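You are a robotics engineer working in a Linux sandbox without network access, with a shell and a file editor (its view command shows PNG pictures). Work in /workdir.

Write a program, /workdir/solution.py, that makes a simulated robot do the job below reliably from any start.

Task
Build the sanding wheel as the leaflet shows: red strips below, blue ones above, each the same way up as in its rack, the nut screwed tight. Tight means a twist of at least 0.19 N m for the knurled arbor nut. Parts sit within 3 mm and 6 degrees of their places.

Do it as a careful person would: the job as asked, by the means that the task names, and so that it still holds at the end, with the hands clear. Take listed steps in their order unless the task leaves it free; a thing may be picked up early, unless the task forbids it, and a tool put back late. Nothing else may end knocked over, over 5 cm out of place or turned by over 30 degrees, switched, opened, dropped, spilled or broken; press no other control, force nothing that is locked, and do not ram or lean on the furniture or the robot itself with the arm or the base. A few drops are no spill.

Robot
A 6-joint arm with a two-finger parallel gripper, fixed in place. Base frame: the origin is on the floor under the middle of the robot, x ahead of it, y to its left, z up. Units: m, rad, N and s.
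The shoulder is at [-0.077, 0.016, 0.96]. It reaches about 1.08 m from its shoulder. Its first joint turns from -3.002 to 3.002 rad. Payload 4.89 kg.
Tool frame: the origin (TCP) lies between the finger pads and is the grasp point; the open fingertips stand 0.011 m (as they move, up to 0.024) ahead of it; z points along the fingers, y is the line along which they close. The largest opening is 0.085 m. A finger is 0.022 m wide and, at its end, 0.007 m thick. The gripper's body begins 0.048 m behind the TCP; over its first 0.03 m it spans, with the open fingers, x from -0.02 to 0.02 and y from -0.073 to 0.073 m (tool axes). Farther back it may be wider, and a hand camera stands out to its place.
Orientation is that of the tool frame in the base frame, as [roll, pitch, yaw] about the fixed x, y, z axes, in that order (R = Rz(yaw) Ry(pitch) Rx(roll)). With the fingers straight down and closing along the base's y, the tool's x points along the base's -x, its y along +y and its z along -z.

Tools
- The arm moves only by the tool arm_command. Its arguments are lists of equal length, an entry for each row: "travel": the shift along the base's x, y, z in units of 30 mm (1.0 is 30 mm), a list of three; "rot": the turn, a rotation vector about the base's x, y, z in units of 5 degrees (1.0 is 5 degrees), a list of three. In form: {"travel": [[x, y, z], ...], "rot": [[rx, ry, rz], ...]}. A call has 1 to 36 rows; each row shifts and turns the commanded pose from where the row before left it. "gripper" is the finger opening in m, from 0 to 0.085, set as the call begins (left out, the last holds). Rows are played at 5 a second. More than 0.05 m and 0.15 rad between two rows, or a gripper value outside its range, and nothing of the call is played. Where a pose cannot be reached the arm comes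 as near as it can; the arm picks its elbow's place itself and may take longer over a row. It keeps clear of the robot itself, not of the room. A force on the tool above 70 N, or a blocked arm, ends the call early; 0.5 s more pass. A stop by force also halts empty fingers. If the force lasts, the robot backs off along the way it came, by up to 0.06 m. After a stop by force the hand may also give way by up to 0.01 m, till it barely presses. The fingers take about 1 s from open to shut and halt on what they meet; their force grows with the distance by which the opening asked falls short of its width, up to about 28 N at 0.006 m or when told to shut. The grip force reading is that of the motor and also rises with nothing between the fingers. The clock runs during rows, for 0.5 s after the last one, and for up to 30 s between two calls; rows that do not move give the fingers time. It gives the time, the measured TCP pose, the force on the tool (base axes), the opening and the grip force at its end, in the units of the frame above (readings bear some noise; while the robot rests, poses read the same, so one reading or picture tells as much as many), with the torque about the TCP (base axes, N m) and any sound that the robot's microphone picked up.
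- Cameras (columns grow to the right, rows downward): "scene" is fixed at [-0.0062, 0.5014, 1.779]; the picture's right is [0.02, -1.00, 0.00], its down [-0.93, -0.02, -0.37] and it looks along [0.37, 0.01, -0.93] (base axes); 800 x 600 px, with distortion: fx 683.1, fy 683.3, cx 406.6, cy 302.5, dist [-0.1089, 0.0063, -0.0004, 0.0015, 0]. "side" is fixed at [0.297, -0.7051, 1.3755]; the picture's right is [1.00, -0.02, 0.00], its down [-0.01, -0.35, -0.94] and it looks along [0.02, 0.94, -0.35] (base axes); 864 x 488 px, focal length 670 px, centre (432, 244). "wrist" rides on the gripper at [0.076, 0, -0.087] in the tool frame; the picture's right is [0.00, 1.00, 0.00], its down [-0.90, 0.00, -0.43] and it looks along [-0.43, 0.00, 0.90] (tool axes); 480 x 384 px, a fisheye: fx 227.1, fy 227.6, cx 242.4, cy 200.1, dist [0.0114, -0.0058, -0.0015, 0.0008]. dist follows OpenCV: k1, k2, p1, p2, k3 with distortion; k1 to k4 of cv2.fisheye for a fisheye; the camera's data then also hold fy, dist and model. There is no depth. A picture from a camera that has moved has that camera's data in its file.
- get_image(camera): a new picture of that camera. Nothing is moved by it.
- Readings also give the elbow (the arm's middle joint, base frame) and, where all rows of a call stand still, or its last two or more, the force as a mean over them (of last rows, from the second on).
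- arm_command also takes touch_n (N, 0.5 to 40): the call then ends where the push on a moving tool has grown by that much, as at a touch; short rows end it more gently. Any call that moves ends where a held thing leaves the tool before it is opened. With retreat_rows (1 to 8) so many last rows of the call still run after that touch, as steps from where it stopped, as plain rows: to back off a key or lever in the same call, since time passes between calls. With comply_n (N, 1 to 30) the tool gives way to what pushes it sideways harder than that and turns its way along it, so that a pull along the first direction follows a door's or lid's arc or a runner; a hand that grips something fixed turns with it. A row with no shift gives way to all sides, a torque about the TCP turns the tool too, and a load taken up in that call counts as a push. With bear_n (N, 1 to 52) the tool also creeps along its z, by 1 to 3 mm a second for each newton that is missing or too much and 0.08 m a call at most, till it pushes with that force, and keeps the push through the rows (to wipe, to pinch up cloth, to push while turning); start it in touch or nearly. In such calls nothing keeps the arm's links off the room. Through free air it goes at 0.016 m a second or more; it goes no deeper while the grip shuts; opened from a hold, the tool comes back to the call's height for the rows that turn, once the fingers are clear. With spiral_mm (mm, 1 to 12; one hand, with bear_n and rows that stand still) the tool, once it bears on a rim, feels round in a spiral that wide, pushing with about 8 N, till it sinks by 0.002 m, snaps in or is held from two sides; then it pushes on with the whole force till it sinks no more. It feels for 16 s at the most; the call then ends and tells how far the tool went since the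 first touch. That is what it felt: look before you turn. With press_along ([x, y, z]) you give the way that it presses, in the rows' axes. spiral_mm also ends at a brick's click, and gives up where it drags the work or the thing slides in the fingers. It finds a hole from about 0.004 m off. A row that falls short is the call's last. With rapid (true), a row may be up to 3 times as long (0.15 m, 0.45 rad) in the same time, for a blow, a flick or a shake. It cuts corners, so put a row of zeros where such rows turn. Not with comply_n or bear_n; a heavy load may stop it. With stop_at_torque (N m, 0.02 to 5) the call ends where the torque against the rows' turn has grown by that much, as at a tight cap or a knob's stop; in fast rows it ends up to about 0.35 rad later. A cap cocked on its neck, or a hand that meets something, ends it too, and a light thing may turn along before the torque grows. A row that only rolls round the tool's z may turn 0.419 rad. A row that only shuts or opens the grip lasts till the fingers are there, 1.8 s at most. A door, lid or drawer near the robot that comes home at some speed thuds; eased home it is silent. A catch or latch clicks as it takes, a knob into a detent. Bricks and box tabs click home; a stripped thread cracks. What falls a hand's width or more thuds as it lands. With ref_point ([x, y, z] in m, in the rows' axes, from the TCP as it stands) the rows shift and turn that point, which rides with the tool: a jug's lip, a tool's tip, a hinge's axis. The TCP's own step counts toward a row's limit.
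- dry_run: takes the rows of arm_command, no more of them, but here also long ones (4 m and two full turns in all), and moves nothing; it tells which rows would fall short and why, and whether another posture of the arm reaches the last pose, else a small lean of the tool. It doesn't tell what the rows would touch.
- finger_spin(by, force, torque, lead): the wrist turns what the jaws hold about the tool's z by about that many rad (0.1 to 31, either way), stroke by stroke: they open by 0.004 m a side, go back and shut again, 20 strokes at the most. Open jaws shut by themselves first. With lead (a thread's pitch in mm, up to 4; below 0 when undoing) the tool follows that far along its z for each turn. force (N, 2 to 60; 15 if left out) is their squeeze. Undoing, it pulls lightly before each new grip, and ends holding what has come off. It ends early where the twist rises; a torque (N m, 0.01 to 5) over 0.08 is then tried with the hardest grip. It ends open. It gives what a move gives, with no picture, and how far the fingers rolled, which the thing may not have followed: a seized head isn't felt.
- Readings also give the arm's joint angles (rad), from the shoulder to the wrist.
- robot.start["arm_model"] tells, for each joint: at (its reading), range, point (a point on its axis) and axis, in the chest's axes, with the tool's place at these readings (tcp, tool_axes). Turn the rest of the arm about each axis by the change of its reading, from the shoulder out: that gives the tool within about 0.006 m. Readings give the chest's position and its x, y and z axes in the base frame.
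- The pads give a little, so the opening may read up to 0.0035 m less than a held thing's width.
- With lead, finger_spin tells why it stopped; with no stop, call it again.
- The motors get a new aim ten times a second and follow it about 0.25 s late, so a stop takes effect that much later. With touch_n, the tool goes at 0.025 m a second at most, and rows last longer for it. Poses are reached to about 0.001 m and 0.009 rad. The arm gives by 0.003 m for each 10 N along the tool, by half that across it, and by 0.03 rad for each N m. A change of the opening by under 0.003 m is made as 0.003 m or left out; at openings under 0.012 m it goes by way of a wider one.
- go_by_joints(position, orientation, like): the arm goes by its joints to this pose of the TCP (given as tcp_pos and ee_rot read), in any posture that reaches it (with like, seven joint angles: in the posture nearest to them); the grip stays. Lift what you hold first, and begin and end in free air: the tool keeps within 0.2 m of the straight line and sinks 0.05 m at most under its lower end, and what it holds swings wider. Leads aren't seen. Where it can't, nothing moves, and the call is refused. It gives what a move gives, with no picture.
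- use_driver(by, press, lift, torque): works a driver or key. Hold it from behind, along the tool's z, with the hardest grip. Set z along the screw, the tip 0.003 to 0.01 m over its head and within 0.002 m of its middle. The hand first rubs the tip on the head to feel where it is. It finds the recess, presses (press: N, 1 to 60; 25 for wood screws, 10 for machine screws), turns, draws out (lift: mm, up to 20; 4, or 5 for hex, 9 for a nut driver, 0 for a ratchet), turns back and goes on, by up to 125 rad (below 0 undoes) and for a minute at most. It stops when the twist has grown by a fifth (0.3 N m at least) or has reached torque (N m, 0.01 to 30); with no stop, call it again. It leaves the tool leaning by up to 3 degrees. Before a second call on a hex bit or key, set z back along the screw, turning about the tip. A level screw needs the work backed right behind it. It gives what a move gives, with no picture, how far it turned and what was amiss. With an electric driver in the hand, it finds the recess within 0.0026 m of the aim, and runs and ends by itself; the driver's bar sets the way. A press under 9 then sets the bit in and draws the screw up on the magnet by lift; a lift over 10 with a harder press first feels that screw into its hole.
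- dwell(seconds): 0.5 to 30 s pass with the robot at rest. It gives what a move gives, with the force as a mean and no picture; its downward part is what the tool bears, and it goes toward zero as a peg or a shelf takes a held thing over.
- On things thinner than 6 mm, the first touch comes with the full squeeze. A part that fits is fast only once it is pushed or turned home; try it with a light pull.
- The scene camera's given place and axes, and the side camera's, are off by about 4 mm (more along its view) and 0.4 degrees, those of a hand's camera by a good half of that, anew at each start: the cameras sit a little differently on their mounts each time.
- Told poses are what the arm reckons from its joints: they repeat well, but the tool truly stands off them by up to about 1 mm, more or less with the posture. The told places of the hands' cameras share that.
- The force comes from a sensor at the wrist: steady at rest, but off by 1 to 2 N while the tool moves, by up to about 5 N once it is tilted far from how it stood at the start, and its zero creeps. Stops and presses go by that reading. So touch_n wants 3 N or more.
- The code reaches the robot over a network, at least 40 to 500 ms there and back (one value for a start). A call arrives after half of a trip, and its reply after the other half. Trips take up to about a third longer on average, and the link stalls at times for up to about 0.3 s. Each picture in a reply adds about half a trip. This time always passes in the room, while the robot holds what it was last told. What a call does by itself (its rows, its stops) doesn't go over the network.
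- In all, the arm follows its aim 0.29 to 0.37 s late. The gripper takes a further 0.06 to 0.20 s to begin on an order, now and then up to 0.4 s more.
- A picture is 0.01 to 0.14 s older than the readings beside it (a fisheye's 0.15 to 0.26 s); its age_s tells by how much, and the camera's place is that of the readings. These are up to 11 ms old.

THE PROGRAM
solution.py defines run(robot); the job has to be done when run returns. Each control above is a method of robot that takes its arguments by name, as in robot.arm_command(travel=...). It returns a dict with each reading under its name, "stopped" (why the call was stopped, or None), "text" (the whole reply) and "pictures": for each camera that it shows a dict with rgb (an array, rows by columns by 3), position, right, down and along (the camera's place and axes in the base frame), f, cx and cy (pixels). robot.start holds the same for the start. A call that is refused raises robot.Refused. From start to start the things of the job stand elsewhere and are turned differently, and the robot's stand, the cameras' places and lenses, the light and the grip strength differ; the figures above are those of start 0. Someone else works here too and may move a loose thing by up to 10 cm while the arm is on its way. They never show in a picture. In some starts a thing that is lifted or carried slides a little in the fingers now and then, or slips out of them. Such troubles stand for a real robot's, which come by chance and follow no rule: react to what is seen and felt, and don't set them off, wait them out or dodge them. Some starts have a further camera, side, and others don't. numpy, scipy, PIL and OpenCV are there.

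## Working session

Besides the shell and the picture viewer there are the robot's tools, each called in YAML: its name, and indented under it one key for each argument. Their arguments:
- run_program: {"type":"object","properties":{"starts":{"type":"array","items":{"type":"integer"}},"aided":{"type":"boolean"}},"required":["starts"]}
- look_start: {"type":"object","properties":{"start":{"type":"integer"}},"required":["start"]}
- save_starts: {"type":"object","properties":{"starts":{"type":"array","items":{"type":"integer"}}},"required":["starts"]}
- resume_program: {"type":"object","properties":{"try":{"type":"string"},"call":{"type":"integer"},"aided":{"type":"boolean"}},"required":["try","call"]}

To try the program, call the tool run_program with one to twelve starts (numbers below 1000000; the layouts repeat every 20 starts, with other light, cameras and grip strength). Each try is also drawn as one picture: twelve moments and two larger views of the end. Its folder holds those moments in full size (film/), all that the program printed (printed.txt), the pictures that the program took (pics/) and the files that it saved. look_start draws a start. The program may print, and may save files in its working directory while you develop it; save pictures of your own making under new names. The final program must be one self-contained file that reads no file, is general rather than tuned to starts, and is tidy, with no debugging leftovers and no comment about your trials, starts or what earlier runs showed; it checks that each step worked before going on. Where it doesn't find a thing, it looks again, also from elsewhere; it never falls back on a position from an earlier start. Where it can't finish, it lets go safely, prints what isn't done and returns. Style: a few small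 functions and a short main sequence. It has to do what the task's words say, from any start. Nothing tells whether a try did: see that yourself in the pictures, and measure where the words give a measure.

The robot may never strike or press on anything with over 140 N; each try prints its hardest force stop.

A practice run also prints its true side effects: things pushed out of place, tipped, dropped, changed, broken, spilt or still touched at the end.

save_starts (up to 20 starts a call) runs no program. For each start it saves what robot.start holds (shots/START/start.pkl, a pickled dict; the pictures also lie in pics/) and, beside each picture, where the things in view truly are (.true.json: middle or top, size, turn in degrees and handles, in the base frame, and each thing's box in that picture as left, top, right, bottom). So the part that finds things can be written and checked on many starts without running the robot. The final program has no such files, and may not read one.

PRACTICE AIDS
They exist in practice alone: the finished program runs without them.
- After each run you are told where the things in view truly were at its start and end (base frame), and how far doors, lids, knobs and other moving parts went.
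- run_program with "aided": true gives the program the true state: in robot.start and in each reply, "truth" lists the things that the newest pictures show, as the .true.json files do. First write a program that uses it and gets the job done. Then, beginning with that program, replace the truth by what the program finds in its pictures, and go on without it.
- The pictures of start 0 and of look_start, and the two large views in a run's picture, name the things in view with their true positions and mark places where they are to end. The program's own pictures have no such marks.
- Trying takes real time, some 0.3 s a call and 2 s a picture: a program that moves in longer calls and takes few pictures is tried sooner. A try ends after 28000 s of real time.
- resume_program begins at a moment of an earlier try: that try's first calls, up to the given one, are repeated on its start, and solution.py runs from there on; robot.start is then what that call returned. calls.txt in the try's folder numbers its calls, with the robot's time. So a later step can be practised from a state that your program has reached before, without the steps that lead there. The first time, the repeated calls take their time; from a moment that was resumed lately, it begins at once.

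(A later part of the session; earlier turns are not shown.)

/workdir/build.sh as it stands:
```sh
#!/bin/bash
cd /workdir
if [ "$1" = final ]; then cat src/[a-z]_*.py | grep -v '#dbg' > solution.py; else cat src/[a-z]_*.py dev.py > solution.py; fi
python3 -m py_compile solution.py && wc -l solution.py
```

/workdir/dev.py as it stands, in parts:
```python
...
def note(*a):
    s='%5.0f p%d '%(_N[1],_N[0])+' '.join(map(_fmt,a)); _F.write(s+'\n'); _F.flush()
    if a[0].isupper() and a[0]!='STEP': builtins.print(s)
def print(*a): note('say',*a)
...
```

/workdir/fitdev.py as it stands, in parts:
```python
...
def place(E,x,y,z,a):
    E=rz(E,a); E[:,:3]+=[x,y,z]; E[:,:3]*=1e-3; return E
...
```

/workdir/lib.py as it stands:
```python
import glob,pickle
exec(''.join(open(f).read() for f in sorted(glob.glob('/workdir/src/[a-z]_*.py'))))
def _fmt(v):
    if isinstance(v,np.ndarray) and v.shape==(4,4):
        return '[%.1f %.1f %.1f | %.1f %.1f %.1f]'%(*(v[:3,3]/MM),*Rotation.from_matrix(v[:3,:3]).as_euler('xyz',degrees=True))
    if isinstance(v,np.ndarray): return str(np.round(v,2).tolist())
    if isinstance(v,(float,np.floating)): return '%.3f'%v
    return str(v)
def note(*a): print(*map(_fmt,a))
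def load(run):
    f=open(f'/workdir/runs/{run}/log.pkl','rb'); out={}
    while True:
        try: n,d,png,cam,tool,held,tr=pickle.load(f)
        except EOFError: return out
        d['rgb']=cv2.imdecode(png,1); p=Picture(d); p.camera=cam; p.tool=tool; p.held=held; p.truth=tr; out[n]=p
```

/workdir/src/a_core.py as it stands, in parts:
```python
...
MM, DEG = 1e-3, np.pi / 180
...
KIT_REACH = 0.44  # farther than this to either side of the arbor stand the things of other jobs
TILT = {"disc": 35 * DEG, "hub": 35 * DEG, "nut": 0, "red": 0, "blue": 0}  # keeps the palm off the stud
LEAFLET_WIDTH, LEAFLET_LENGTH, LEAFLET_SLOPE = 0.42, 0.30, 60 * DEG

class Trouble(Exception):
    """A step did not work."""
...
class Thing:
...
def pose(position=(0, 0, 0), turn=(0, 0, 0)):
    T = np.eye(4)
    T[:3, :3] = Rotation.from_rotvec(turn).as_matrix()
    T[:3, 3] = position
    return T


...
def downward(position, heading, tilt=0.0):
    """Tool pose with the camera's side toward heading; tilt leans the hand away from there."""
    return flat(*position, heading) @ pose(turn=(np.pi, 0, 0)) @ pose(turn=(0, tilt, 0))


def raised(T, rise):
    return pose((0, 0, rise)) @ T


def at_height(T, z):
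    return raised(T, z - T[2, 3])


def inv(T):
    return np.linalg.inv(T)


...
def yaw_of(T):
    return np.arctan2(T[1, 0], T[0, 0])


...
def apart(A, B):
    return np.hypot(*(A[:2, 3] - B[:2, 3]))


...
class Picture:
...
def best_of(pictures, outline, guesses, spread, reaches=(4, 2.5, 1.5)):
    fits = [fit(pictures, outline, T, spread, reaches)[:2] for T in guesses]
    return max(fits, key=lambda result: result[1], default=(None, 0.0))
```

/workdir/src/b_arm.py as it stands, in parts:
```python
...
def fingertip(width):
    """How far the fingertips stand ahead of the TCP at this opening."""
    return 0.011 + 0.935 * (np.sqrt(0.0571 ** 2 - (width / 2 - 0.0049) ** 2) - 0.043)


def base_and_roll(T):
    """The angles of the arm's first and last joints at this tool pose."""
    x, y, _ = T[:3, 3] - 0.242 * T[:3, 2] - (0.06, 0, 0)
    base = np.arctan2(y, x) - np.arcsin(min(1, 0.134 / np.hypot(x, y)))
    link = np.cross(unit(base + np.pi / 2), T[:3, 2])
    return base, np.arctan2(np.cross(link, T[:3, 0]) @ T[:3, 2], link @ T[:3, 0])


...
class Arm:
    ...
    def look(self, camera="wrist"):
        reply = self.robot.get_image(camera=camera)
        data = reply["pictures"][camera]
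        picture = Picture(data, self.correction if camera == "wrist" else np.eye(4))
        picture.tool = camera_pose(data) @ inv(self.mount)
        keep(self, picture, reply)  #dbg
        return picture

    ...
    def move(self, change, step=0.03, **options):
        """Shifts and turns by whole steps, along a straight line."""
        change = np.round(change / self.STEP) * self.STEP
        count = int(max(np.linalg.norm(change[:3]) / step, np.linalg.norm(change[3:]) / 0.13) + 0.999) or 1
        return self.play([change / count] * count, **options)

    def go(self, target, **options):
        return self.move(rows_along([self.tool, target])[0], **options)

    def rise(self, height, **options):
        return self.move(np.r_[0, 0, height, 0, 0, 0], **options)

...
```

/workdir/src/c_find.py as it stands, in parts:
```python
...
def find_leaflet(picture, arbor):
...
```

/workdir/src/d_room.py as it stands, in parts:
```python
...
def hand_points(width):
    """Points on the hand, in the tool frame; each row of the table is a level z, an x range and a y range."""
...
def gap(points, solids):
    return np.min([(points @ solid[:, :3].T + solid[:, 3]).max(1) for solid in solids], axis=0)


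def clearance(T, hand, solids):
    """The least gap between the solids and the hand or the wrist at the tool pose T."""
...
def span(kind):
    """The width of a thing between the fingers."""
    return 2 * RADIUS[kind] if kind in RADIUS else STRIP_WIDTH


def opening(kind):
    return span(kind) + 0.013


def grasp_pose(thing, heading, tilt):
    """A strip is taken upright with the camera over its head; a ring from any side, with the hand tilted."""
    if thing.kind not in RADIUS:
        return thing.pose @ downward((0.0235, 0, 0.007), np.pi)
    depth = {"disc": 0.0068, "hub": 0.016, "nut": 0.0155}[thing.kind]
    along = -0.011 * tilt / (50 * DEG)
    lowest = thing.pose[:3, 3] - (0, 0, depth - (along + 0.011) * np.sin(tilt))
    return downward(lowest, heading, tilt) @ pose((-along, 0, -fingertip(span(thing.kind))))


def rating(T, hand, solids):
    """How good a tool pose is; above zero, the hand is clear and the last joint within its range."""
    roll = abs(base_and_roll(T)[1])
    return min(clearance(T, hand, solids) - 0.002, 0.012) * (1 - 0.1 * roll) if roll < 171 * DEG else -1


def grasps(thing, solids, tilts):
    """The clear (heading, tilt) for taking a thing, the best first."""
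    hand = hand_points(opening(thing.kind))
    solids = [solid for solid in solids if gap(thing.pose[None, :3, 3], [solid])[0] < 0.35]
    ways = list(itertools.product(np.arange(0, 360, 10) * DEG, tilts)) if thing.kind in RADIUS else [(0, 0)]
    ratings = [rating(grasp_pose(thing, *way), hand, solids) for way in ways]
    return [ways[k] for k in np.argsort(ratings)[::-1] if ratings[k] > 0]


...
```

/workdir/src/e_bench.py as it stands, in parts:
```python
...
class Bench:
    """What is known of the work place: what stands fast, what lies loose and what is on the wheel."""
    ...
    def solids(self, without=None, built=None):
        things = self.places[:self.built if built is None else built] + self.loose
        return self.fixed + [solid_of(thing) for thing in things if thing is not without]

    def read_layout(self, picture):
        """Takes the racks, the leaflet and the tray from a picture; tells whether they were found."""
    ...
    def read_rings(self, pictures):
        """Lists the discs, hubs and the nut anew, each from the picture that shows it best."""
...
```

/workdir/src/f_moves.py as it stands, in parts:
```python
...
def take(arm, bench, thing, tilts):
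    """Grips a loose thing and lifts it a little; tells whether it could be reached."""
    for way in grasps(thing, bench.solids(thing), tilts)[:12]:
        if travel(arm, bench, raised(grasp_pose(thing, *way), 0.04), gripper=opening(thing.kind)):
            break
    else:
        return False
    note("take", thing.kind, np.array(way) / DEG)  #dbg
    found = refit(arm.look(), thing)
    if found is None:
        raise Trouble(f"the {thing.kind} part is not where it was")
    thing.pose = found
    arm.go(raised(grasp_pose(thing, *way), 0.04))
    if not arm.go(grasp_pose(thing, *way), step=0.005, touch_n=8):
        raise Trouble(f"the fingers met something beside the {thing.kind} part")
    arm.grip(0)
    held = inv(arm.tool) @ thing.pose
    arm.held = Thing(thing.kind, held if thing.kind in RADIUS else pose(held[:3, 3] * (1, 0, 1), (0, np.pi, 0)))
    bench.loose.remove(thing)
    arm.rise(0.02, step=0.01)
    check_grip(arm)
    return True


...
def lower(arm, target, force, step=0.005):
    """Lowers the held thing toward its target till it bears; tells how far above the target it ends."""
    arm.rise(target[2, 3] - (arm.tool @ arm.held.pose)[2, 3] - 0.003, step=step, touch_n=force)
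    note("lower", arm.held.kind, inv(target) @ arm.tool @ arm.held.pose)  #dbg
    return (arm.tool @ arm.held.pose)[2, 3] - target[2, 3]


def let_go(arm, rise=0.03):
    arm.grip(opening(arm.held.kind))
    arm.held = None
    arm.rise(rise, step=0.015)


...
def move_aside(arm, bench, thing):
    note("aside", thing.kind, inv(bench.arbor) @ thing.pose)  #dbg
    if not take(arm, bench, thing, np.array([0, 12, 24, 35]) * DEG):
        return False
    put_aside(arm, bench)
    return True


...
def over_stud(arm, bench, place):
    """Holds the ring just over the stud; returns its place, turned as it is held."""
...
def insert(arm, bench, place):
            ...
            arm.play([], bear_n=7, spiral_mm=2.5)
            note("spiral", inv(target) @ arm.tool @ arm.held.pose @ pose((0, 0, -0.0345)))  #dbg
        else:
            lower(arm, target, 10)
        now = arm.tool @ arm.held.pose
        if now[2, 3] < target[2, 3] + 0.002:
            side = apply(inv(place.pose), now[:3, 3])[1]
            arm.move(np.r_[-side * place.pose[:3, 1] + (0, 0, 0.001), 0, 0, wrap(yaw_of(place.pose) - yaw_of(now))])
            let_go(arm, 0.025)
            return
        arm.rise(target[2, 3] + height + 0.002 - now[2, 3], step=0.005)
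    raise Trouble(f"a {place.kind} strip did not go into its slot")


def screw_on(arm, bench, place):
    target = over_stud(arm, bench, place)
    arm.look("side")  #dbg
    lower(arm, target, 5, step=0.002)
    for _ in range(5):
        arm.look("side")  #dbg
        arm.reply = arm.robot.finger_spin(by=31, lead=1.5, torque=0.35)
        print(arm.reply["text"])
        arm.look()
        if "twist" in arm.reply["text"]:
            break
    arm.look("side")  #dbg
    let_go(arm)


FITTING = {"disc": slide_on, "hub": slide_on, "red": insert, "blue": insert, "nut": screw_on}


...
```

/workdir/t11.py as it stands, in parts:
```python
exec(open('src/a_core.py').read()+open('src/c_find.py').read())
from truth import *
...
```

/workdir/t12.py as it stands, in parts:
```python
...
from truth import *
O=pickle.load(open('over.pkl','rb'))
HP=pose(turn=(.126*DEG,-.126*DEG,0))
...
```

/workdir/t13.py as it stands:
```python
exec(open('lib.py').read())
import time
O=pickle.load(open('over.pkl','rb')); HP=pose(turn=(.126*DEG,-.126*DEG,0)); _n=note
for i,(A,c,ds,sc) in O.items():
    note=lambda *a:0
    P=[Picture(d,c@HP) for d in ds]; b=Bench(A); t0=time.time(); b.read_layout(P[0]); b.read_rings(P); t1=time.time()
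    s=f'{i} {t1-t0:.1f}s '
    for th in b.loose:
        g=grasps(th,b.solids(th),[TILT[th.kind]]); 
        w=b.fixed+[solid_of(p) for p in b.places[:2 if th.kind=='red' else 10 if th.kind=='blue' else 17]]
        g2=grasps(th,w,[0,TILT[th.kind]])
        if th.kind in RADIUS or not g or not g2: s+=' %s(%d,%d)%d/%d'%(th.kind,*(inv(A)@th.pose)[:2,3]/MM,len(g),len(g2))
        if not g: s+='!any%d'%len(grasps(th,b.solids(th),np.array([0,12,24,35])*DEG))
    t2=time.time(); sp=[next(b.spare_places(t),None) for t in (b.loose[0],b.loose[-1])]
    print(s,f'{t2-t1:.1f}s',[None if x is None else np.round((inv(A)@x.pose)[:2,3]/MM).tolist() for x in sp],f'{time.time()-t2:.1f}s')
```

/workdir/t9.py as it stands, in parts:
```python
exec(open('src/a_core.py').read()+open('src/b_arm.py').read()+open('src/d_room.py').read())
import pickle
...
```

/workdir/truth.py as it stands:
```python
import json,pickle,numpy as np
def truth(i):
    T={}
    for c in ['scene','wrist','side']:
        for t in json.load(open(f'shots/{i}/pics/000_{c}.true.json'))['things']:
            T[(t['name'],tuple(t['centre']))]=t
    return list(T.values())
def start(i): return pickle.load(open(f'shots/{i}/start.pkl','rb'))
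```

View /workdir/v/a.png

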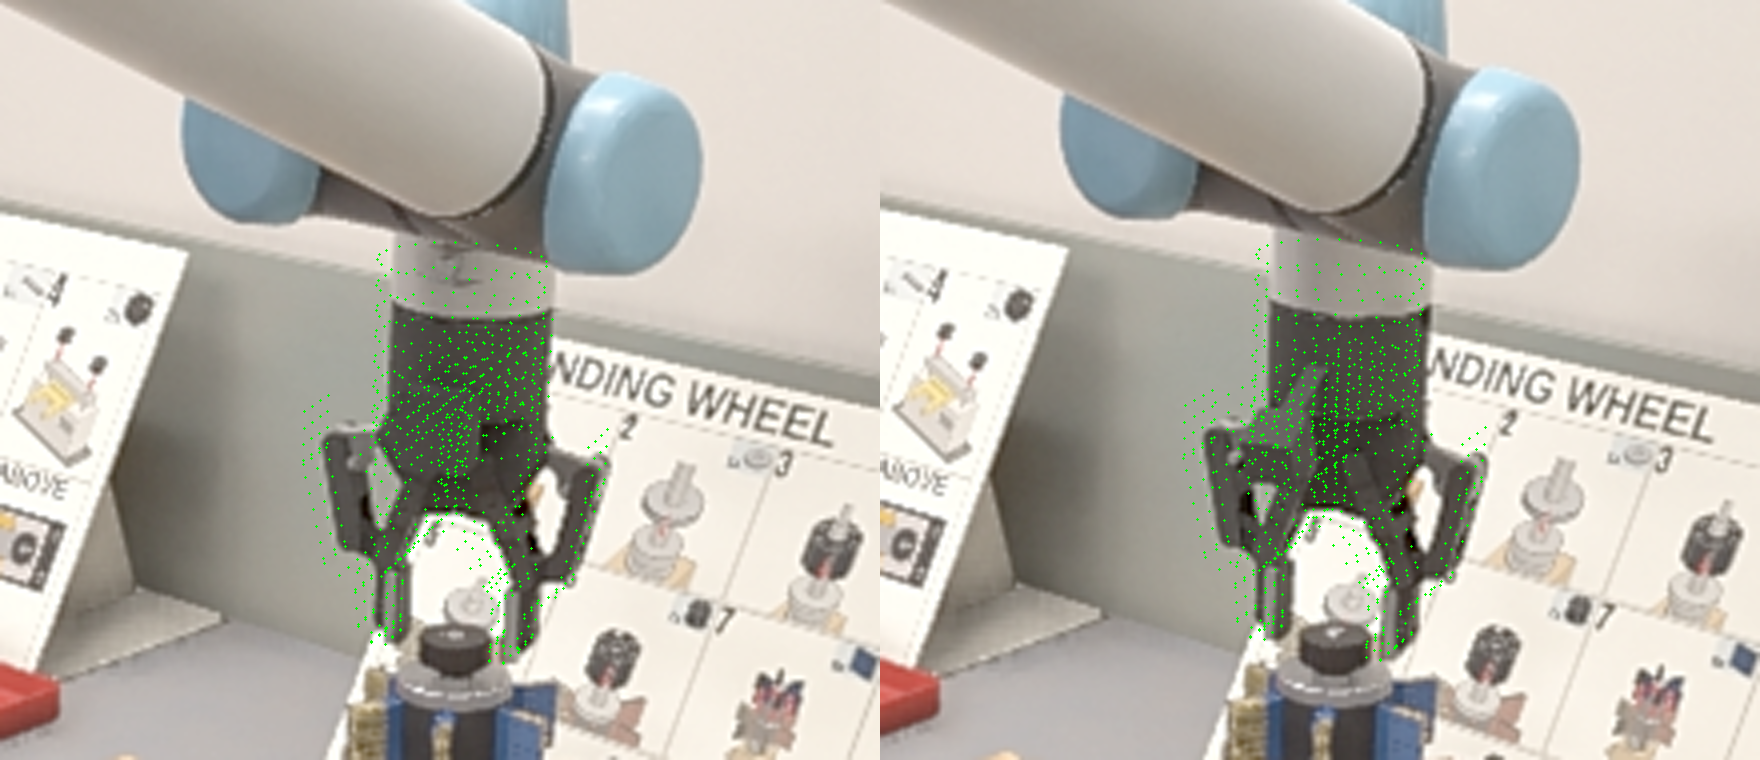

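```bash
cd /workdir && cat > t14.py <<'E'
exec(open('lib.py').read())
from truth import truth
O=pickle.load(open('over.pkl','rb')); HP=pose(turn=(.126*DEG,-.126*DEG,0)); note=lambda *a:0
for i,kind,fake in ((3,'nut',0),(7,'disc',0),(7,'disc',1),(5,'nut',0)):
    A,c,ds,sc=O[i]; P=[Picture(d,c@HP) for d in ds]; b=Bench(A); b.read_layout(P[0]); b.read_rings(P)
    th=min((t for t in b.loose if t.kind==kind),key=lambda t:apart(t.pose,A)); S=b.solids(th)
    if fake: th=Thing('hub',raised(th.pose,.028))
    print(i,th.kind,np.round((inv(A)@th.pose)[:3,3]/MM),'leaflet',np.round((inv(A)@find_leaflet(P[0],A))[:3,3]/MM))
    for extra in (.013,.008):
      H=hand_points(span(th.kind)+extra); R=[]
      for tilt in (-12,-6,0,6,12,18,24,30,35):
        for h in range(0,360,3):
            T=grasp_pose(th,yaw_of(A)+h*DEG,tilt*DEG); c=[clearance(T,H,[s]) for s in S if gap(th.pose[None,:3,3],[s])[0]<.2]; k=np.argmin(c)
            R.append((float(round(c[k]/MM,1)),h,tilt,int(k),round(base_and_roll(T)[1]/DEG)))
      print('  ',extra,sorted(R)[::-1][:5])
E
python3 t14.py
```

```text
3 nut [-11.  57.  18.] leaflet [-32. 107.   0.]
   0.013 [(1.9, 252, 12, 3, 10), (1.8, 252, 18, 3, 9), (0.3, 249, 18, 0, 12), (0.1, 252, 6, 0, 10), (0.0, 249, 12, 0, 12)]
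   0.008 [(1.9, 252, 12, 3, 10), (1.8, 252, 18, 3, 9), (0.9, 249, 18, 0, 12), (0.2, 249, 12, 0, 12), (-0.0, 252, 6, 0, 10)]
7 disc [-12.  62.   8.] leaflet [  1. 121.   0.]
   0.013 [(4.0, 252, 18, 3, 9), (3.9, 252, 12, 3, 9), (3.4, 252, 24, 7, 8), (3.4, 252, 6, 0, 10), (2.2, 273, 24, 3, -9)]
   0.008 [(4.0, 252, 18, 3, 9), (3.9, 252, 12, 3, 9), (3.4, 252, 24, 7, 8), (2.5, 249, 24, 0, 10), (2.4, 249, 18, 0, 11)]
7 hub [-12.  62.  36.] leaflet [  1. 121.   0.]
   0.013 [(4.1, 252, 18, 0, 9), (4.0, 252, 12, 0, 9), (4.0, 72, -6, 0, -170), (3.9, 252, 24, 0, 8), (3.9, 252, 6, 3, 10)]
   0.008 [(4.2, 252, 12, 3, 9), (4.2, 72, -6, 3, -170), (4.1, 252, 18, 3, 9), (4.0, 252, 24, 3, 8), (3.9, 252, 6, 3, 10)]
5 nut [175. 245.  18.] leaflet [-95. 110.   0.]
   0.013 [(27.6, 138, 35, 2, 99), (27.3, 135, 35, 1, 103), (25.6, 138, 30, 2, 101), (25.5, 141, 35, 2, 96), (25.3, 132, 35, 1, 107)]
   0.008 [(29.1, 138, 35, 2, 99), (28.9, 135, 35, 1, 103), (27.2, 141, 35, 2, 96), (27.0, 132, 35, 1, 107), (26.0, 138, 30, 2, 101)]
```

```bash
cd /workdir && sed -i 's/for extra in (.013,.008):/for extra,sh,up in ((.013,-.006,0),(.008,-.006,0),(.008,-.006,.005),(.008,.006,.005)):/; s/T=grasp_pose(th,yaw_of(A)+h\*DEG,tilt\*DEG);/T=raised(grasp_pose(th,yaw_of(A)+h*DEG,tilt*DEG)@pose((sh,0,0)),-sh*np.sin(tilt*DEG)+up*(th.kind!="disc"));/; s/,(5,.nut.,0)//; s/print(.  .,extra,/print(" ",extra,sh,up,/' t14.py && python3 t14.py
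```

```text
3 nut [-11.  57.  18.] leaflet [-32. 107.   0.]
  0.013 -0.006 0 [(4.4, 249, 12, 3, 12), (3.9, 246, 18, 0, 14), (3.3, 249, 18, 7, 11), (3.0, 249, 6, 0, 13), (3.0, 246, 12, 0, 15)]
  0.008 -0.006 0 [(4.4, 249, 12, 3, 12), (4.2, 246, 18, 7, 14), (3.4, 246, 12, 0, 15), (3.3, 249, 18, 7, 11), (3.1, 243, 18, 0, 17)]
  0.008 -0.006 0.005 [(4.9, 246, 12, 0, 15), (4.7, 246, 18, 0, 14), (4.4, 249, 18, 3, 11), (4.4, 249, 12, 3, 12), (3.4, 249, 6, 0, 13)]
  0.008 0.006 0.005 [(1.8, 129, -6, 3, 136), (1.0, 132, -6, 0, 133), (0.1, 135, -6, 0, 130), (0.1, 126, -6, 3, 139), (0.1, 57, -6, 7, -156)]
7 disc [-12.  62.   8.] leaflet [  1. 121.   0.]
  0.013 -0.006 0 [(6.8, 249, 18, 3, 11), (5.9, 249, 12, 0, 12), (5.0, 246, 18, 0, 14), (5.0, 246, 12, 0, 14), (4.0, 252, 12, 3, 9)]
  0.008 -0.006 0 [(6.8, 249, 18, 3, 11), (6.4, 249, 12, 0, 12), (5.6, 246, 18, 0, 14), (4.6, 246, 12, 0, 14), (4.0, 252, 12, 3, 9)]
  0.008 -0.006 0.005 [(6.8, 249, 18, 3, 11), (6.4, 249, 12, 0, 12), (5.6, 246, 18, 0, 14), (4.6, 246, 12, 0, 14), (4.0, 252, 12, 3, 9)]
  0.008 0.006 0.005 [(2.4, 123, -6, 7, 141), (1.9, 126, -6, 0, 138), (1.3, 135, -12, 0, 132), (1.0, 255, 6, 0, 7), (0.9, 255, 12, 0, 6)]
7 hub [-12.  62.  36.] leaflet [  1. 121.   0.]
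  0.013 -0.006 0 [(7.2, 249, 24, 0, 10), (6.8, 249, 18, 3, 11), (6.8, 249, 12, 3, 12), (6.8, 249, 6, 3, 12), (6.3, 273, 24, 3, -9)]
  0.008 -0.006 0 [(7.3, 249, 24, 3, 10), (6.8, 249, 18, 3, 11), (6.8, 249, 12, 3, 12), (6.8, 249, 6, 3, 12), (6.3, 273, 24, 3, -9)]
  0.008 -0.006 0.005 [(7.3, 249, 24, 3, 10), (6.9, 249, 18, 3, 11), (6.8, 249, 12, 3, 12), (6.8, 249, 6, 3, 12), (6.3, 273, 24, 3, -9)]
  0.008 0.006 0.005 [(7.8, 69, -6, 7, -168), (7.1, 111, -6, 3, 153), (6.7, 108, -6, 7, 155), (6.5, 90, -6, 7, 172), (6.4, 72, -6, 3, -170)]
```

```bash
cd /workdir && python3 - <<'E'
s=open('src/d_room.py').read()
s=s.replace('''    along = -0.011 * tilt / (50 * DEG)
    lowest = thing.pose[:3, 3] - (0, 0, depth - (along + 0.011) * np.sin(tilt))
    return downward(lowest, heading, tilt) @ pose((-along, 0, -fingertip(span(thing.kind))))
''','''    tips = thing.pose[:3, 3] - (0, 0, depth - (PAD_PLACE[tilt] + 0.011) * np.sin(tilt * DEG))
    return downward(tips, heading, tilt * DEG) @ pose((-PAD_PLACE[tilt], 0, -fingertip(span(thing.kind))))
''')
s=s.replace("np.arange(0, 360, 10) * DEG, tilts","np.arange(0, 360, 4) * DEG, tilts")
open('src/d_room.py','w').write(s)
s=open('src/a_core.py').read()
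s=s.replace('''TILT = {"disc": 35 * DEG, "hub": 35 * DEG, "nut": 0, "red": 0, "blue": 0}  # keeps the palm off the stud
''','''TILT = {"disc": 35, "hub": 35, "nut": 0, "red": 0, "blue": 0}  # degrees; keeps the palm off the stud
PAD_PLACE = {0: 0, 12: 3.5 * MM, 24: -5 * MM, 35: -7.7 * MM}  # where a ring lies across the pads at each tilt
PITCH, TIGHT = 1.25, 0.32  # mm and N m
''')
open('src/a_core.py','w').write(s)
s=open('src/f_moves.py').read()
s=s.replace("np.array([0, 12, 24, 35]) * DEG","PAD_PLACE")
s=s.replace("bench.solids(thing), tilts)[:12]","bench.solids(thing), tilts)[:48:3]")
s=s.replace('note("take", thing.kind, np.array(way) / DEG)','note("take", thing.kind, (way[0] - yaw_of(bench.arbor)) / DEG % 360, way[1], rating(grasp_pose(thing, *way), hand_points(opening(thing.kind)), bench.solids(thing)))')
a=s.index('def screw_on('); b=s.index('FITTING =')
s=s[:a]+'''def screw_on(arm, bench, place):
    """Sets the nut on the stud and spins it down till the twist rises."""
    target = over_stud(arm, bench, place)
    if lower(arm, target, 8, step=0.002) > 0.016:
        raise Trouble("the nut did not go over the stud")
    nut, arm.held = arm.tool @ arm.held.pose, None
    for _ in range(6):
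        arm.reply = arm.robot.finger_spin(by=31, lead=PITCH, torque=TIGHT)
        nut, seen = best_of([arm.look()], nut_outline, [raised(place.pose, z * MM) for z in (0, 4, 8)], (1, 1, 4, 0, 0, 0))
        note("spin", arm.reply["stopped"], arm.reply["fingers rolled"], seen, inv(place.pose) @ nut, inv(place.pose) @ arm.tool)  #dbg
        if "torque asked for" in str(arm.reply["stopped"]):
            break
        arm.go(grasp_pose(Thing("nut", at_height(place.pose, nut[2, 3])), yaw_of(arm.tool), 0))
    arm.rise(0.04)


'''+s[b:]
s=s.replace('''            let_go(arm, 0.025)
            return
''','''            let_go(arm, 0.04)
            arm.move(np.r_[0.045 * place.pose[:3, 0], 0, 0, 0])
            arm.look()
            return
''')
open('src/f_moves.py','w').write(s)
E
sed -i 's/np.array(\[0,12,24,35\])\*DEG/PAD_PLACE/' t13.py; python3 t13.py | cut -c1-200 | grep '!'; ./build.sh
```

```text
1 1.5s  disc(-155,-45)64/141 disc(117,-51)68/89 nut(146,-127)86/172 hub(262,-134)59/145 hub(-10,-135)70/120 disc(-330,140)0/53!any85 blue(71,32)1/0 3.3s [[-120.0, -110.0], [220.0, -68.0]] 0.4s
3 1.5s  disc(186,-124)86/161 disc(-323,-92)27/85 nut(-11,56)0/0!any2 disc(-128,-160)78/153 hub(43,-92)53/38 hub(-92,-47)54/29 blue(85,10)1/0 3.5s [[260.0, -110.0], [260.0, -68.0]] 0.4s
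5 1.5s  disc(-94,-74)66/31 disc(-9,-60)8/0 disc(-142,-171)81/155 hub(131,-107)75/150 hub(43,-143)72/135 nut(174,244)0/0!any33 blue(93,11)1/0 3.5s [[-180.0, -70.0], [240.0, -128.0]] 0.4s
7 1.5s  disc(-92,-143)57/148 disc(-315,-99)44/129 disc(-11,61)0/0!any7 nut(-66,-60)49/0 hub(162,-117)78/156 hub(-184,-146)86/165 blue(133,-33)1/0 blue(96,-40)1/0 3.6s [[-20.0, -150.0], [60.0, -168.0]]
1027 solution.py
```

run_program:
  starts: [1,3,5,7,10,13,17,18]
  aided: true

```text
start 1: the program ran to its end; ended at 690 s after 356 calls; force stops 0; side effects: none; picture: runs/021_start1/film.png
truly, at the start (base frame, m): flange disc middle [0.41, 0.545, 0.744], turned 164.0 degrees; flange disc middle [0.417, 0.797, 0.744], turned 123.0 degrees; flange disc middle [0.599, 0.347, 0.744], turned -142.0 degrees; slotted hub middle [0.448, 0.378, 0.758], turned 66.0 degrees; long sanding strip middle [0.393, 0.692, 0.763], turned 45.0 degrees; long sanding strip middle [0.419, 0.665, 0.763], turned 45.0 degrees; long sanding strip middle [0.446, 0.638, 0.763], turned 45.0 degrees; long sanding strip middle [0.473, 0.611, 0.763], turned 45.0 degrees; long sanding strip middle [0.5, 0.584, 0.763], turned 45.0 degrees; long sanding strip middle [0.526, 0.557, 0.763], turned 45.0 degrees; slotted hub middle [0.642, 0.186, 0.758], turned -160.0 degrees; short sanding strip middle [0.642, 0.452, 0.763], turned 43.0 degrees; short sanding strip middle [0.668, 0.425, 0.763], turned 43.0 degrees; short sanding strip middle [0.694, 0.397, 0.763], turned 43.0 degrees; short sanding strip middle [0.72, 0.369, 0.763], turned 43.0 degrees; short sanding strip middle [0.746, 0.341, 0.763], turned 43.0 degrees
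truly, at the end (base frame, m): flange disc middle [0.551, 0.466, 0.858], turned 134.0 degrees; flange disc middle [0.439, 0.54, 0.744], turned -167.0 degrees; flange disc middle [0.551, 0.467, 0.814], turned -128.0 degrees; slotted hub middle [0.552, 0.467, 0.836], turned 134.0 degrees; long sanding strip middle [0.522, 0.498, 0.835], turned 134.0 degrees; long sanding strip middle [0.564, 0.508, 0.835], turned 74.0 degrees; long sanding strip middle [0.51, 0.456, 0.835], turned -166.0 degrees; long sanding strip middle [0.594, 0.477, 0.835], turned 14.0 degrees; long sanding strip middle [0.54, 0.426, 0.835], turned -106.0 degrees; long sanding strip middle [0.581, 0.436, 0.835], turned -46.0 degrees; slotted hub middle [0.551, 0.467, 0.88], turned -164.0 degrees; short sanding strip middle [0.543, 0.432, 0.879], turned -104.0 degrees; short sanding strip middle [0.525, 0.491, 0.879], turned 137.0 degrees; short sanding strip middle [0.517, 0.456, 0.879], turned -163.0 degrees; short sanding strip middle [0.559, 0.502, 0.879], turned 77.0 degrees; short sanding strip middle [0.586, 0.477, 0.879], turned 16.0 degrees
  690 p82 TROUBLE the arm was stopped on its way

start 3: the program ran to its end; ended at 900 s after 394 calls; force stops 0; side effects: none; picture: runs/021_start3/film.png
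truly, at the start (base frame, m): flange disc middle [0.279, 0.443, 0.744], turned 18.0 degrees; flange disc middle [0.187, 0.63, 0.744], turned 1.0 degrees; flange disc middle [0.525, 0.246, 0.744], turned 128.0 degrees; slotted hub middle [0.446, 0.371, 0.758], turned -14.0 degrees; long sanding strip middle [0.316, 0.697, 0.763], turned 45.0 degrees; long sanding strip middle [0.343, 0.671, 0.763], turned 45.0 degrees; long sanding strip middle [0.37, 0.644, 0.763], turned 45.0 degrees; long sanding strip middle [0.397, 0.617, 0.763], turned 45.0 degrees; long sanding strip middle [0.424, 0.591, 0.763], turned 45.0 degrees; long sanding strip middle [0.451, 0.564, 0.763], turned 45.0 degrees; slotted hub middle [0.38, 0.499, 0.758], turned 99.0 degrees; short sanding strip middle [0.564, 0.426, 0.763], turned 52.0 degrees; short sanding strip middle [0.594, 0.403, 0.763], turned 52.0 degrees; short sanding strip middle [0.624, 0.38, 0.763], turned 52.0 degrees; short sanding strip middle [0.654, 0.356, 0.763], turned 52.0 degrees; short sanding strip middle [0.684, 0.333, 0.763], turned 52.0 degrees
truly, at the end (base frame, m): flange disc middle [0.481, 0.467, 0.814], turned 1.0 degrees; flange disc middle [0.481, 0.467, 0.902], turned 106.0 degrees; flange disc middle [0.481, 0.466, 0.858], turned 142.0 degrees; slotted hub middle [0.481, 0.467, 0.836], turned 71.0 degrees; long sanding strip middle [0.453, 0.5, 0.835], turned 131.0 degrees; long sanding strip middle [0.495, 0.507, 0.835], turned 71.0 degrees; long sanding strip middle [0.438, 0.459, 0.835], turned -169.0 degrees; long sanding strip middle [0.605, 0.466, 0.75], turned 45.0 degrees; long sanding strip middle [0.431, 0.448, 0.765], turned 155.0 degrees; long sanding strip middle [0.47, 0.39,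 0.744], turned 44.0 degrees; slotted hub middle [0.481, 0.467, 0.88], turned 12.0 degrees; short sanding strip middle [0.516, 0.474, 0.879], turned 11.0 degrees; short sanding strip middle [0.457, 0.494, 0.879], turned 132.0 degrees; short sanding strip middle [0.446, 0.46, 0.879], turned -169.0 degrees; short sanding strip middle [0.492, 0.501, 0.879], turned 71.0 degrees; short sanding strip middle [0.469, 0.433, 0.879], turned -108.0 degrees

start 5: the program ran to its end; ended at 877 s after 414 calls; force stops 0; side effects: none; picture: runs/021_start5/film.png
truly, at the start (base frame, m): flange disc middle [0.226, 0.34, 0.744], turned 146.0 degrees; flange disc middle [0.327, 0.376, 0.744], turned -56.0 degrees; flange disc middle [0.396, 0.325, 0.744], turned 134.0 degrees; slotted hub middle [0.375, 0.229, 0.758], turned 99.0 degrees; long sanding strip middle [0.263, 0.587, 0.763], turned 48.0 degrees; long sanding strip middle [0.291, 0.561, 0.763], turned 48.0 degrees; long sanding strip middle [0.319, 0.536, 0.763], turned 48.0 degrees; long sanding strip middle [0.348, 0.511, 0.763], turned 48.0 degrees; long sanding strip middle [0.376, 0.485, 0.763], turned 48.0 degrees; long sanding strip middle [0.404, 0.46, 0.763], turned 48.0 degrees; slotted hub middle [0.462, 0.191, 0.758], turned 141.0 degrees; short sanding strip middle [0.536, 0.31, 0.763], turned 33.0 degrees; short sanding strip middle [0.557, 0.279, 0.763], turned 33.0 degrees; short sanding strip middle [0.578, 0.247, 0.763], turned 33.0 degrees; short sanding strip middle [0.599, 0.215, 0.763], turned 33.0 degrees; short sanding strip middle [0.62, 0.183, 0.763], turned 33.0 degrees
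truly, at the end (base frame, m): flange disc middle [0.445, 0.361, 0.902], turned 118.0 degrees; flange disc middle [0.445, 0.361, 0.858], turned -102.0 degrees; flange disc middle [0.445, 0.361, 0.814], turned -80.0 degrees; slotted hub middle [0.446, 0.361, 0.836], turned 132.0 degrees; long sanding strip middle [0.417, 0.393, 0.835], turned 132.0 degrees; long sanding strip middle [0.459, 0.402, 0.835], turned 72.0 degrees; long sanding strip middle [0.404, 0.352, 0.835], turned -168.0 degrees; long sanding strip middle [0.488, 0.37, 0.835], turned 12.0 degrees; long sanding strip middle [0.432, 0.32, 0.835], turned -108.0 degrees; long sanding strip middle [0.474, 0.329, 0.835], turned -48.0 degrees; slotted hub middle [0.445, 0.361, 0.88], turned 130.0 degrees; short sanding strip middle [0.434, 0.327, 0.879], turned -106.0 degrees; short sanding strip middle [0.41, 0.398, 0.87], turned 135.0 degrees; short sanding strip middle [0.458, 0.394, 0.879], turned 70.0 degrees; short sanding strip middle [0.41, 0.355, 0.879], turned -170.0 degrees; short sanding strip middle [0.481, 0.367, 0.879], turned 10.0 degrees
  241 p34 TROUBLE the red part is not where it was
  366 p50 TROUBLE the disc part is not where it was

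start 7: the program ran to its end; ended at 228 s after 130 calls; force stops 0; side effects: sander long is still touched; picture: runs/021_start7/film.png
truly, at the start (base frame, m): flange disc middle [0.154, 0.584, 0.744], turned 46.0 degrees; flange disc middle [0.28, 0.395, 0.744], turned 39.0 degrees; flange disc middle [0.481, 0.483, 0.744], turned -118.0 degrees; slotted hub middle [0.212, 0.458, 0.758], turned 42.0 degrees; long sanding strip middle [0.251, 0.678, 0.763], turned 46.0 degrees; long sanding strip middle [0.278, 0.651, 0.763], turned 46.0 degrees; long sanding strip middle [0.306, 0.625, 0.763], turned 46.0 degrees; long sanding strip middle [0.333, 0.598, 0.763], turned 46.0 degrees; long sanding strip middle [0.36, 0.571, 0.763], turned 46.0 degrees; long sanding strip middle [0.387, 0.545, 0.763], turned 46.0 degrees; slotted hub middle [0.476, 0.232, 0.758], turned -53.0 degrees; short sanding strip middle [0.5, 0.347, 0.763], turned 54.0 degrees; short sanding strip middle [0.531, 0.325, 0.763], turned 54.0 degrees; short sanding strip middle [0.561, 0.303, 0.763], turned 54.0 degrees; short sanding strip middle [0.592, 0.281, 0.763], turned 54.0 degrees; short sanding strip middle [0.623, 0.259, 0.763], turned 54.0 degrees
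truly, at the end (base frame, m): flange disc middle [0.154, 0.584, 0.744], turned 46.0 degrees; flange disc middle [0.28, 0.395, 0.744], turned 39.0 degrees; flange disc middle [0.445, 0.431, 0.814], turned -103.0 degrees; slotted hub middle [0.212, 0.458, 0.758], turned 42.0 degrees; long sanding strip middle [0.274, 0.696, 0.763], turned 36.0 degrees; long sanding strip middle [0.298, 0.667, 0.763], turned 36.0 degrees; long sanding strip middle [0.32, 0.637, 0.763], turned 36.0 degrees; long sanding strip middle [0.343, 0.605, 0.763], turned 36.0 degrees; long sanding strip middle [0.366, 0.575, 0.763], turned 36.0 degrees; long sanding strip middle [0.47, 0.397, 0.873], turned -47.0 degrees; slotted hub middle [0.445, 0.431, 0.836], turned -50.0 degrees; short sanding strip middle [0.395, 0.297, 0.757], turned 45.0 degrees; short sanding strip middle [0.536, 0.183, 0.757], turned 45.0 degrees; short sanding strip middle [0.561, 0.303, 0.763], turned 54.0 degrees; short sanding strip middle [0.592, 0.281, 0.763], turned 54.0 degrees; short sanding strip middle [0.623, 0.259, 0.763], turned 54.0 degrees
  228 p32 TROUBLE a red strip did not go into its slot

start 10: the program ran to its end; ended at 475 s after 271 calls; force stops 0; side effects: none; picture: runs/021_start10/film.png
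truly, at the start (base frame, m): flange disc middle [0.356, 0.537, 0.744], turned 100.0 degrees; flange disc middle [0.276, 0.628, 0.744], turned -40.0 degrees; flange disc middle [0.48, 0.506, 0.744], turned 57.0 degrees; slotted hub middle [0.601, 0.582, 0.758], turned 133.0 degrees; long sanding strip middle [0.335, 0.735, 0.763], turned 57.0 degrees; long sanding strip middle [0.367, 0.715, 0.763], turned 57.0 degrees; long sanding strip middle [0.399, 0.694, 0.763], turned 57.0 degrees; long sanding strip middle [0.431, 0.674, 0.763], turned 57.0 degrees; long sanding strip middle [0.463, 0.653, 0.763], turned 57.0 degrees; long sanding strip middle [0.495, 0.633, 0.763], turned 57.0 degrees; slotted hub middle [0.602, 0.443, 0.758], turned 143.0 degrees; short sanding strip middle [0.661, 0.518, 0.763], turned 46.0 degrees; short sanding strip middle [0.689, 0.491, 0.763], turned 46.0 degrees; short sanding strip middle [0.717, 0.465, 0.763], turned 46.0 degrees; short sanding strip middle [0.744, 0.439, 0.763], turned 46.0 degrees; short sanding strip middle [0.772, 0.413, 0.763], turned 46.0 degrees
truly, at the end (base frame, m): flange disc middle [0.551, 0.538, 0.858], turned 126.0 degrees; flange disc middle [0.276, 0.628, 0.744], turned -40.0 degrees; flange disc middle [0.551, 0.538, 0.814], turned -108.0 degrees; slotted hub middle [0.551, 0.537, 0.88], turned -165.0 degrees; long sanding strip middle [0.521, 0.568, 0.835], turned 135.0 degrees; long sanding strip middle [0.51, 0.527, 0.835], turned -165.0 degrees; long sanding strip middle [0.562, 0.579, 0.835], turned 75.0 degrees; long sanding strip middle [0.54, 0.496, 0.835], turned -105.0 degrees; long sanding strip middle [0.593, 0.548, 0.835], turned 15.0 degrees; long sanding strip middle [0.582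, 0.507, 0.835], turned -45.0 degrees; slotted hub middle [0.551, 0.538, 0.836], turned 135.0 degrees; short sanding strip middle [0.644, 0.377, 0.757], turned 45.0 degrees; short sanding strip middle [0.525, 0.563, 0.879], turned 135.0 degrees; short sanding strip middle [0.743, 0.496, 0.761], turned -135.0 degrees; short sanding strip middle [0.743, 0.44, 0.763], turned 46.0 degrees; short sanding strip middle [0.771, 0.414, 0.763], turned 47.0 degrees
  474 p62 TROUBLE the arm was stopped on its way

start 13: the program ran to its end; ended at 723 s after 388 calls; force stops 0; side effects: sander nut is still touched; picture: runs/021_start13/film.png
truly, at the start (base frame, m): flange disc middle [0.18, 0.611, 0.744], turned 115.0 degrees; flange disc middle [0.112, 0.682, 0.744], turned 49.0 degrees; flange disc middle [0.459, 0.281, 0.744], turned -28.0 degrees; slotted hub middle [0.245, 0.535, 0.758], turned -127.0 degrees; long sanding strip middle [0.205, 0.728, 0.763], turned 45.0 degrees; long sanding strip middle [0.232, 0.702, 0.763], turned 45.0 degrees; long sanding strip middle [0.259, 0.675, 0.763], turned 45.0 degrees; long sanding strip middle [0.286, 0.648, 0.763], turned 45.0 degrees; long sanding strip middle [0.313, 0.621, 0.763], turned 45.0 degrees; long sanding strip middle [0.34, 0.594, 0.763], turned 45.0 degrees; slotted hub middle [0.363, 0.37, 0.758], turned -133.0 degrees; short sanding strip middle [0.467, 0.467, 0.763], turned 45.0 degrees; short sanding strip middle [0.494, 0.44, 0.763], turned 45.0 degrees; short sanding strip middle [0.521, 0.413, 0.763], turned 45.0 degrees; short sanding strip middle [0.547, 0.386, 0.763], turned 45.0 degrees; short sanding strip middle [0.574, 0.359, 0.763], turned 45.0 degrees
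truly, at the end (base frame, m): flange disc middle [0.375, 0.502, 0.814], turned 101.0 degrees; flange disc middle [0.375, 0.501, 0.902], turned 139.0 degrees; flange disc middle [0.375, 0.502, 0.858], turned -13.0 degrees; slotted hub middle [0.375, 0.502, 0.836], turned -165.0 degrees; long sanding strip middle [0.344, 0.533, 0.835], turned 135.0 degrees; long sanding strip middle [0.386, 0.544, 0.835], turned 75.0 degrees; long sanding strip middle [0.333, 0.491, 0.835], turned -165.0 degrees; long sanding strip middle [0.416, 0.514, 0.835], turned 15.0 degrees; long sanding strip middle [0.364, 0.461, 0.835], turned -105.0 degrees; long sanding strip middle [0.405, 0.472, 0.835], turned -45.0 degrees; slotted hub middle [0.375, 0.502, 0.88], turned -105.0 degrees; short sanding strip middle [0.385, 0.537, 0.879], turned 74.0 degrees; short sanding strip middle [0.35, 0.528, 0.879], turned 134.0 degrees; short sanding strip middle [0.34, 0.493, 0.879], turned -166.0 degrees; short sanding strip middle [0.365, 0.467, 0.879], turned -105.0 degrees; short sanding strip middle [0.41, 0.511, 0.879], turned 15.0 degrees
   77 p15 TROUBLE the hub part is not where it was
  723 p91 TROUBLE the nut did not go over the stud

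start 17: the program ran to its end; ended at 617 s after 362 calls; force stops 0; side effects: sander nut is still touched; picture: runs/021_start17/film.png
truly, at the start (base frame, m): flange disc middle [0.234, 0.612, 0.744], turned -63.0 degrees; flange disc middle [0.271, 0.489, 0.744], turned 119.0 degrees; flange disc middle [0.536, 0.228, 0.744], turned 58.0 degrees; slotted hub middle [0.43, 0.777, 0.758], turned -74.0 degrees; long sanding strip middle [0.243, 0.724, 0.763], turned 51.0 degrees; long sanding strip middle [0.272, 0.7, 0.763], turned 51.0 degrees; long sanding strip middle [0.302, 0.676, 0.763], turned 51.0 degrees; long sanding strip middle [0.331, 0.652, 0.763], turned 51.0 degrees; long sanding strip middle [0.361, 0.628, 0.763], turned 51.0 degrees; long sanding strip middle [0.39, 0.604, 0.763], turned 51.0 degrees; slotted hub middle [0.464, 0.283, 0.758], turned -151.0 degrees; short sanding strip middle [0.548, 0.465, 0.763], turned 41.0 degrees; short sanding strip middle [0.573, 0.436, 0.763], turned 41.0 degrees; short sanding strip middle [0.597, 0.408, 0.763], turned 41.0 degrees; short sanding strip middle [0.622, 0.379, 0.763], turned 41.0 degrees; short sanding strip middle [0.647, 0.35, 0.763], turned 41.0 degrees
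truly, at the end (base frame, m): flange disc middle [0.445, 0.502, 0.858], turned -63.0 degrees; flange disc middle [0.445, 0.502, 0.814], turned 106.0 degrees; flange disc middle [0.445, 0.502, 0.902], turned 88.0 degrees; slotted hub middle [0.445, 0.502, 0.88], turned -161.0 degrees; long sanding strip middle [0.413, 0.53, 0.835], turned 140.0 degrees; long sanding strip middle [0.453, 0.544, 0.835], turned 80.0 degrees; long sanding strip middle [0.405, 0.487, 0.835], turned -160.0 degrees; long sanding strip middle [0.486, 0.517, 0.835], turned 20.0 degrees; long sanding strip middle [0.438, 0.46, 0.835], turned -100.0 degrees; long sanding strip middle [0.478, 0.474, 0.835], turned -40.0 degrees; slotted hub middle [0.445, 0.502, 0.836], turned -100.0 degrees; short sanding strip middle [0.411, 0.49, 0.879], turned -161.0 degrees; short sanding strip middle [0.418, 0.526, 0.879], turned 139.0 degrees; short sanding strip middle [0.452, 0.537, 0.879], turned 79.0 degrees; short sanding strip middle [0.439, 0.467, 0.879], turned -101.0 degrees; short sanding strip middle [0.48, 0.513, 0.879], turned 16.0 degrees
  617 p84 TROUBLE the nut did not go over the stud

start 18: the program ran to its end; ended at 268 s after 128 calls; force stops 0; side effects: sander long is still touched; picture: runs/021_start18/film.png
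truly, at the start (base frame, m): flange disc middle [0.563, 0.133, 0.744], turned 174.0 degrees; flange disc middle [0.475, 0.265, 0.744], turned -148.0 degrees; flange disc middle [0.47, -0.03, 0.744], turned -20.0 degrees; slotted hub middle [0.572, -0.05, 0.758], turned 32.0 degrees; long sanding strip middle [0.588, 0.396, 0.763], turned 14.0 degrees; long sanding strip middle [0.598, 0.36, 0.763], turned 14.0 degrees; long sanding strip middle [0.607, 0.323, 0.763], turned 14.0 degrees; long sanding strip middle [0.616, 0.286, 0.763], turned 14.0 degrees; long sanding strip middle [0.626, 0.249, 0.763], turned 14.0 degrees; long sanding strip middle [0.635, 0.212, 0.763], turned 14.0 degrees; slotted hub middle [0.451, 0.071, 0.758], turned 44.0 degrees; short sanding strip middle [0.66, 0.0, 0.763], turned 0.0 degrees; short sanding strip middle [0.66, -0.038, 0.763], turned 0.0 degrees; short sanding strip middle [0.66, -0.076, 0.763], turned 0.0 degrees; short sanding strip middle [0.66, -0.114, 0.763], turned 0.0 degrees; short sanding strip middle [0.66, -0.152, 0.763], turned 0.0 degrees
truly, at the end (base frame, m): flange disc middle [0.62, 0.09, 0.814], turned 33.0 degrees; flange disc middle [0.475, 0.265, 0.744], turned -148.0 degrees; flange disc middle [0.47, -0.03, 0.744], turned -20.0 degrees; slotted hub middle [0.501, -0.113, 0.758], turned 31.0 degrees; long sanding strip middle [0.548, 0.383, 0.763], turned 24.0 degrees; long sanding strip middle [0.55, 0.342, 0.763], turned 23.0 degrees; long sanding strip middle [0.584, 0.315, 0.763], turned 24.0 degrees; long sanding strip middle [0.602, 0.281, 0.763], turned 24.0 degrees; long sanding strip middle [0.618, 0.247, 0.763], turned 25.0 degrees; long sanding strip middle [0.617, 0.05, 0.873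], turned -94.0 degrees; slotted hub middle [0.62, 0.09, 0.836], turned 90.0 degrees; short sanding strip middle [0.66, 0.0, 0.763], turned 0.0 degrees; short sanding strip middle [0.66, -0.038, 0.763], turned 0.0 degrees; short sanding strip middle [0.66, -0.076, 0.763], turned 0.0 degrees; short sanding strip middle [0.66, -0.114, 0.763], turned 0.0 degrees; short sanding strip middle [0.66, -0.152, 0.763], turned 0.0 degrees
   89 p15 TROUBLE the hub part is not where it was
  148 p23 TROUBLE the fingers met something beside the red part
  174 p27 TROUBLE the fingers met something beside the red part
  268 p35 TROUBLE a red strip did not go into its slot
```

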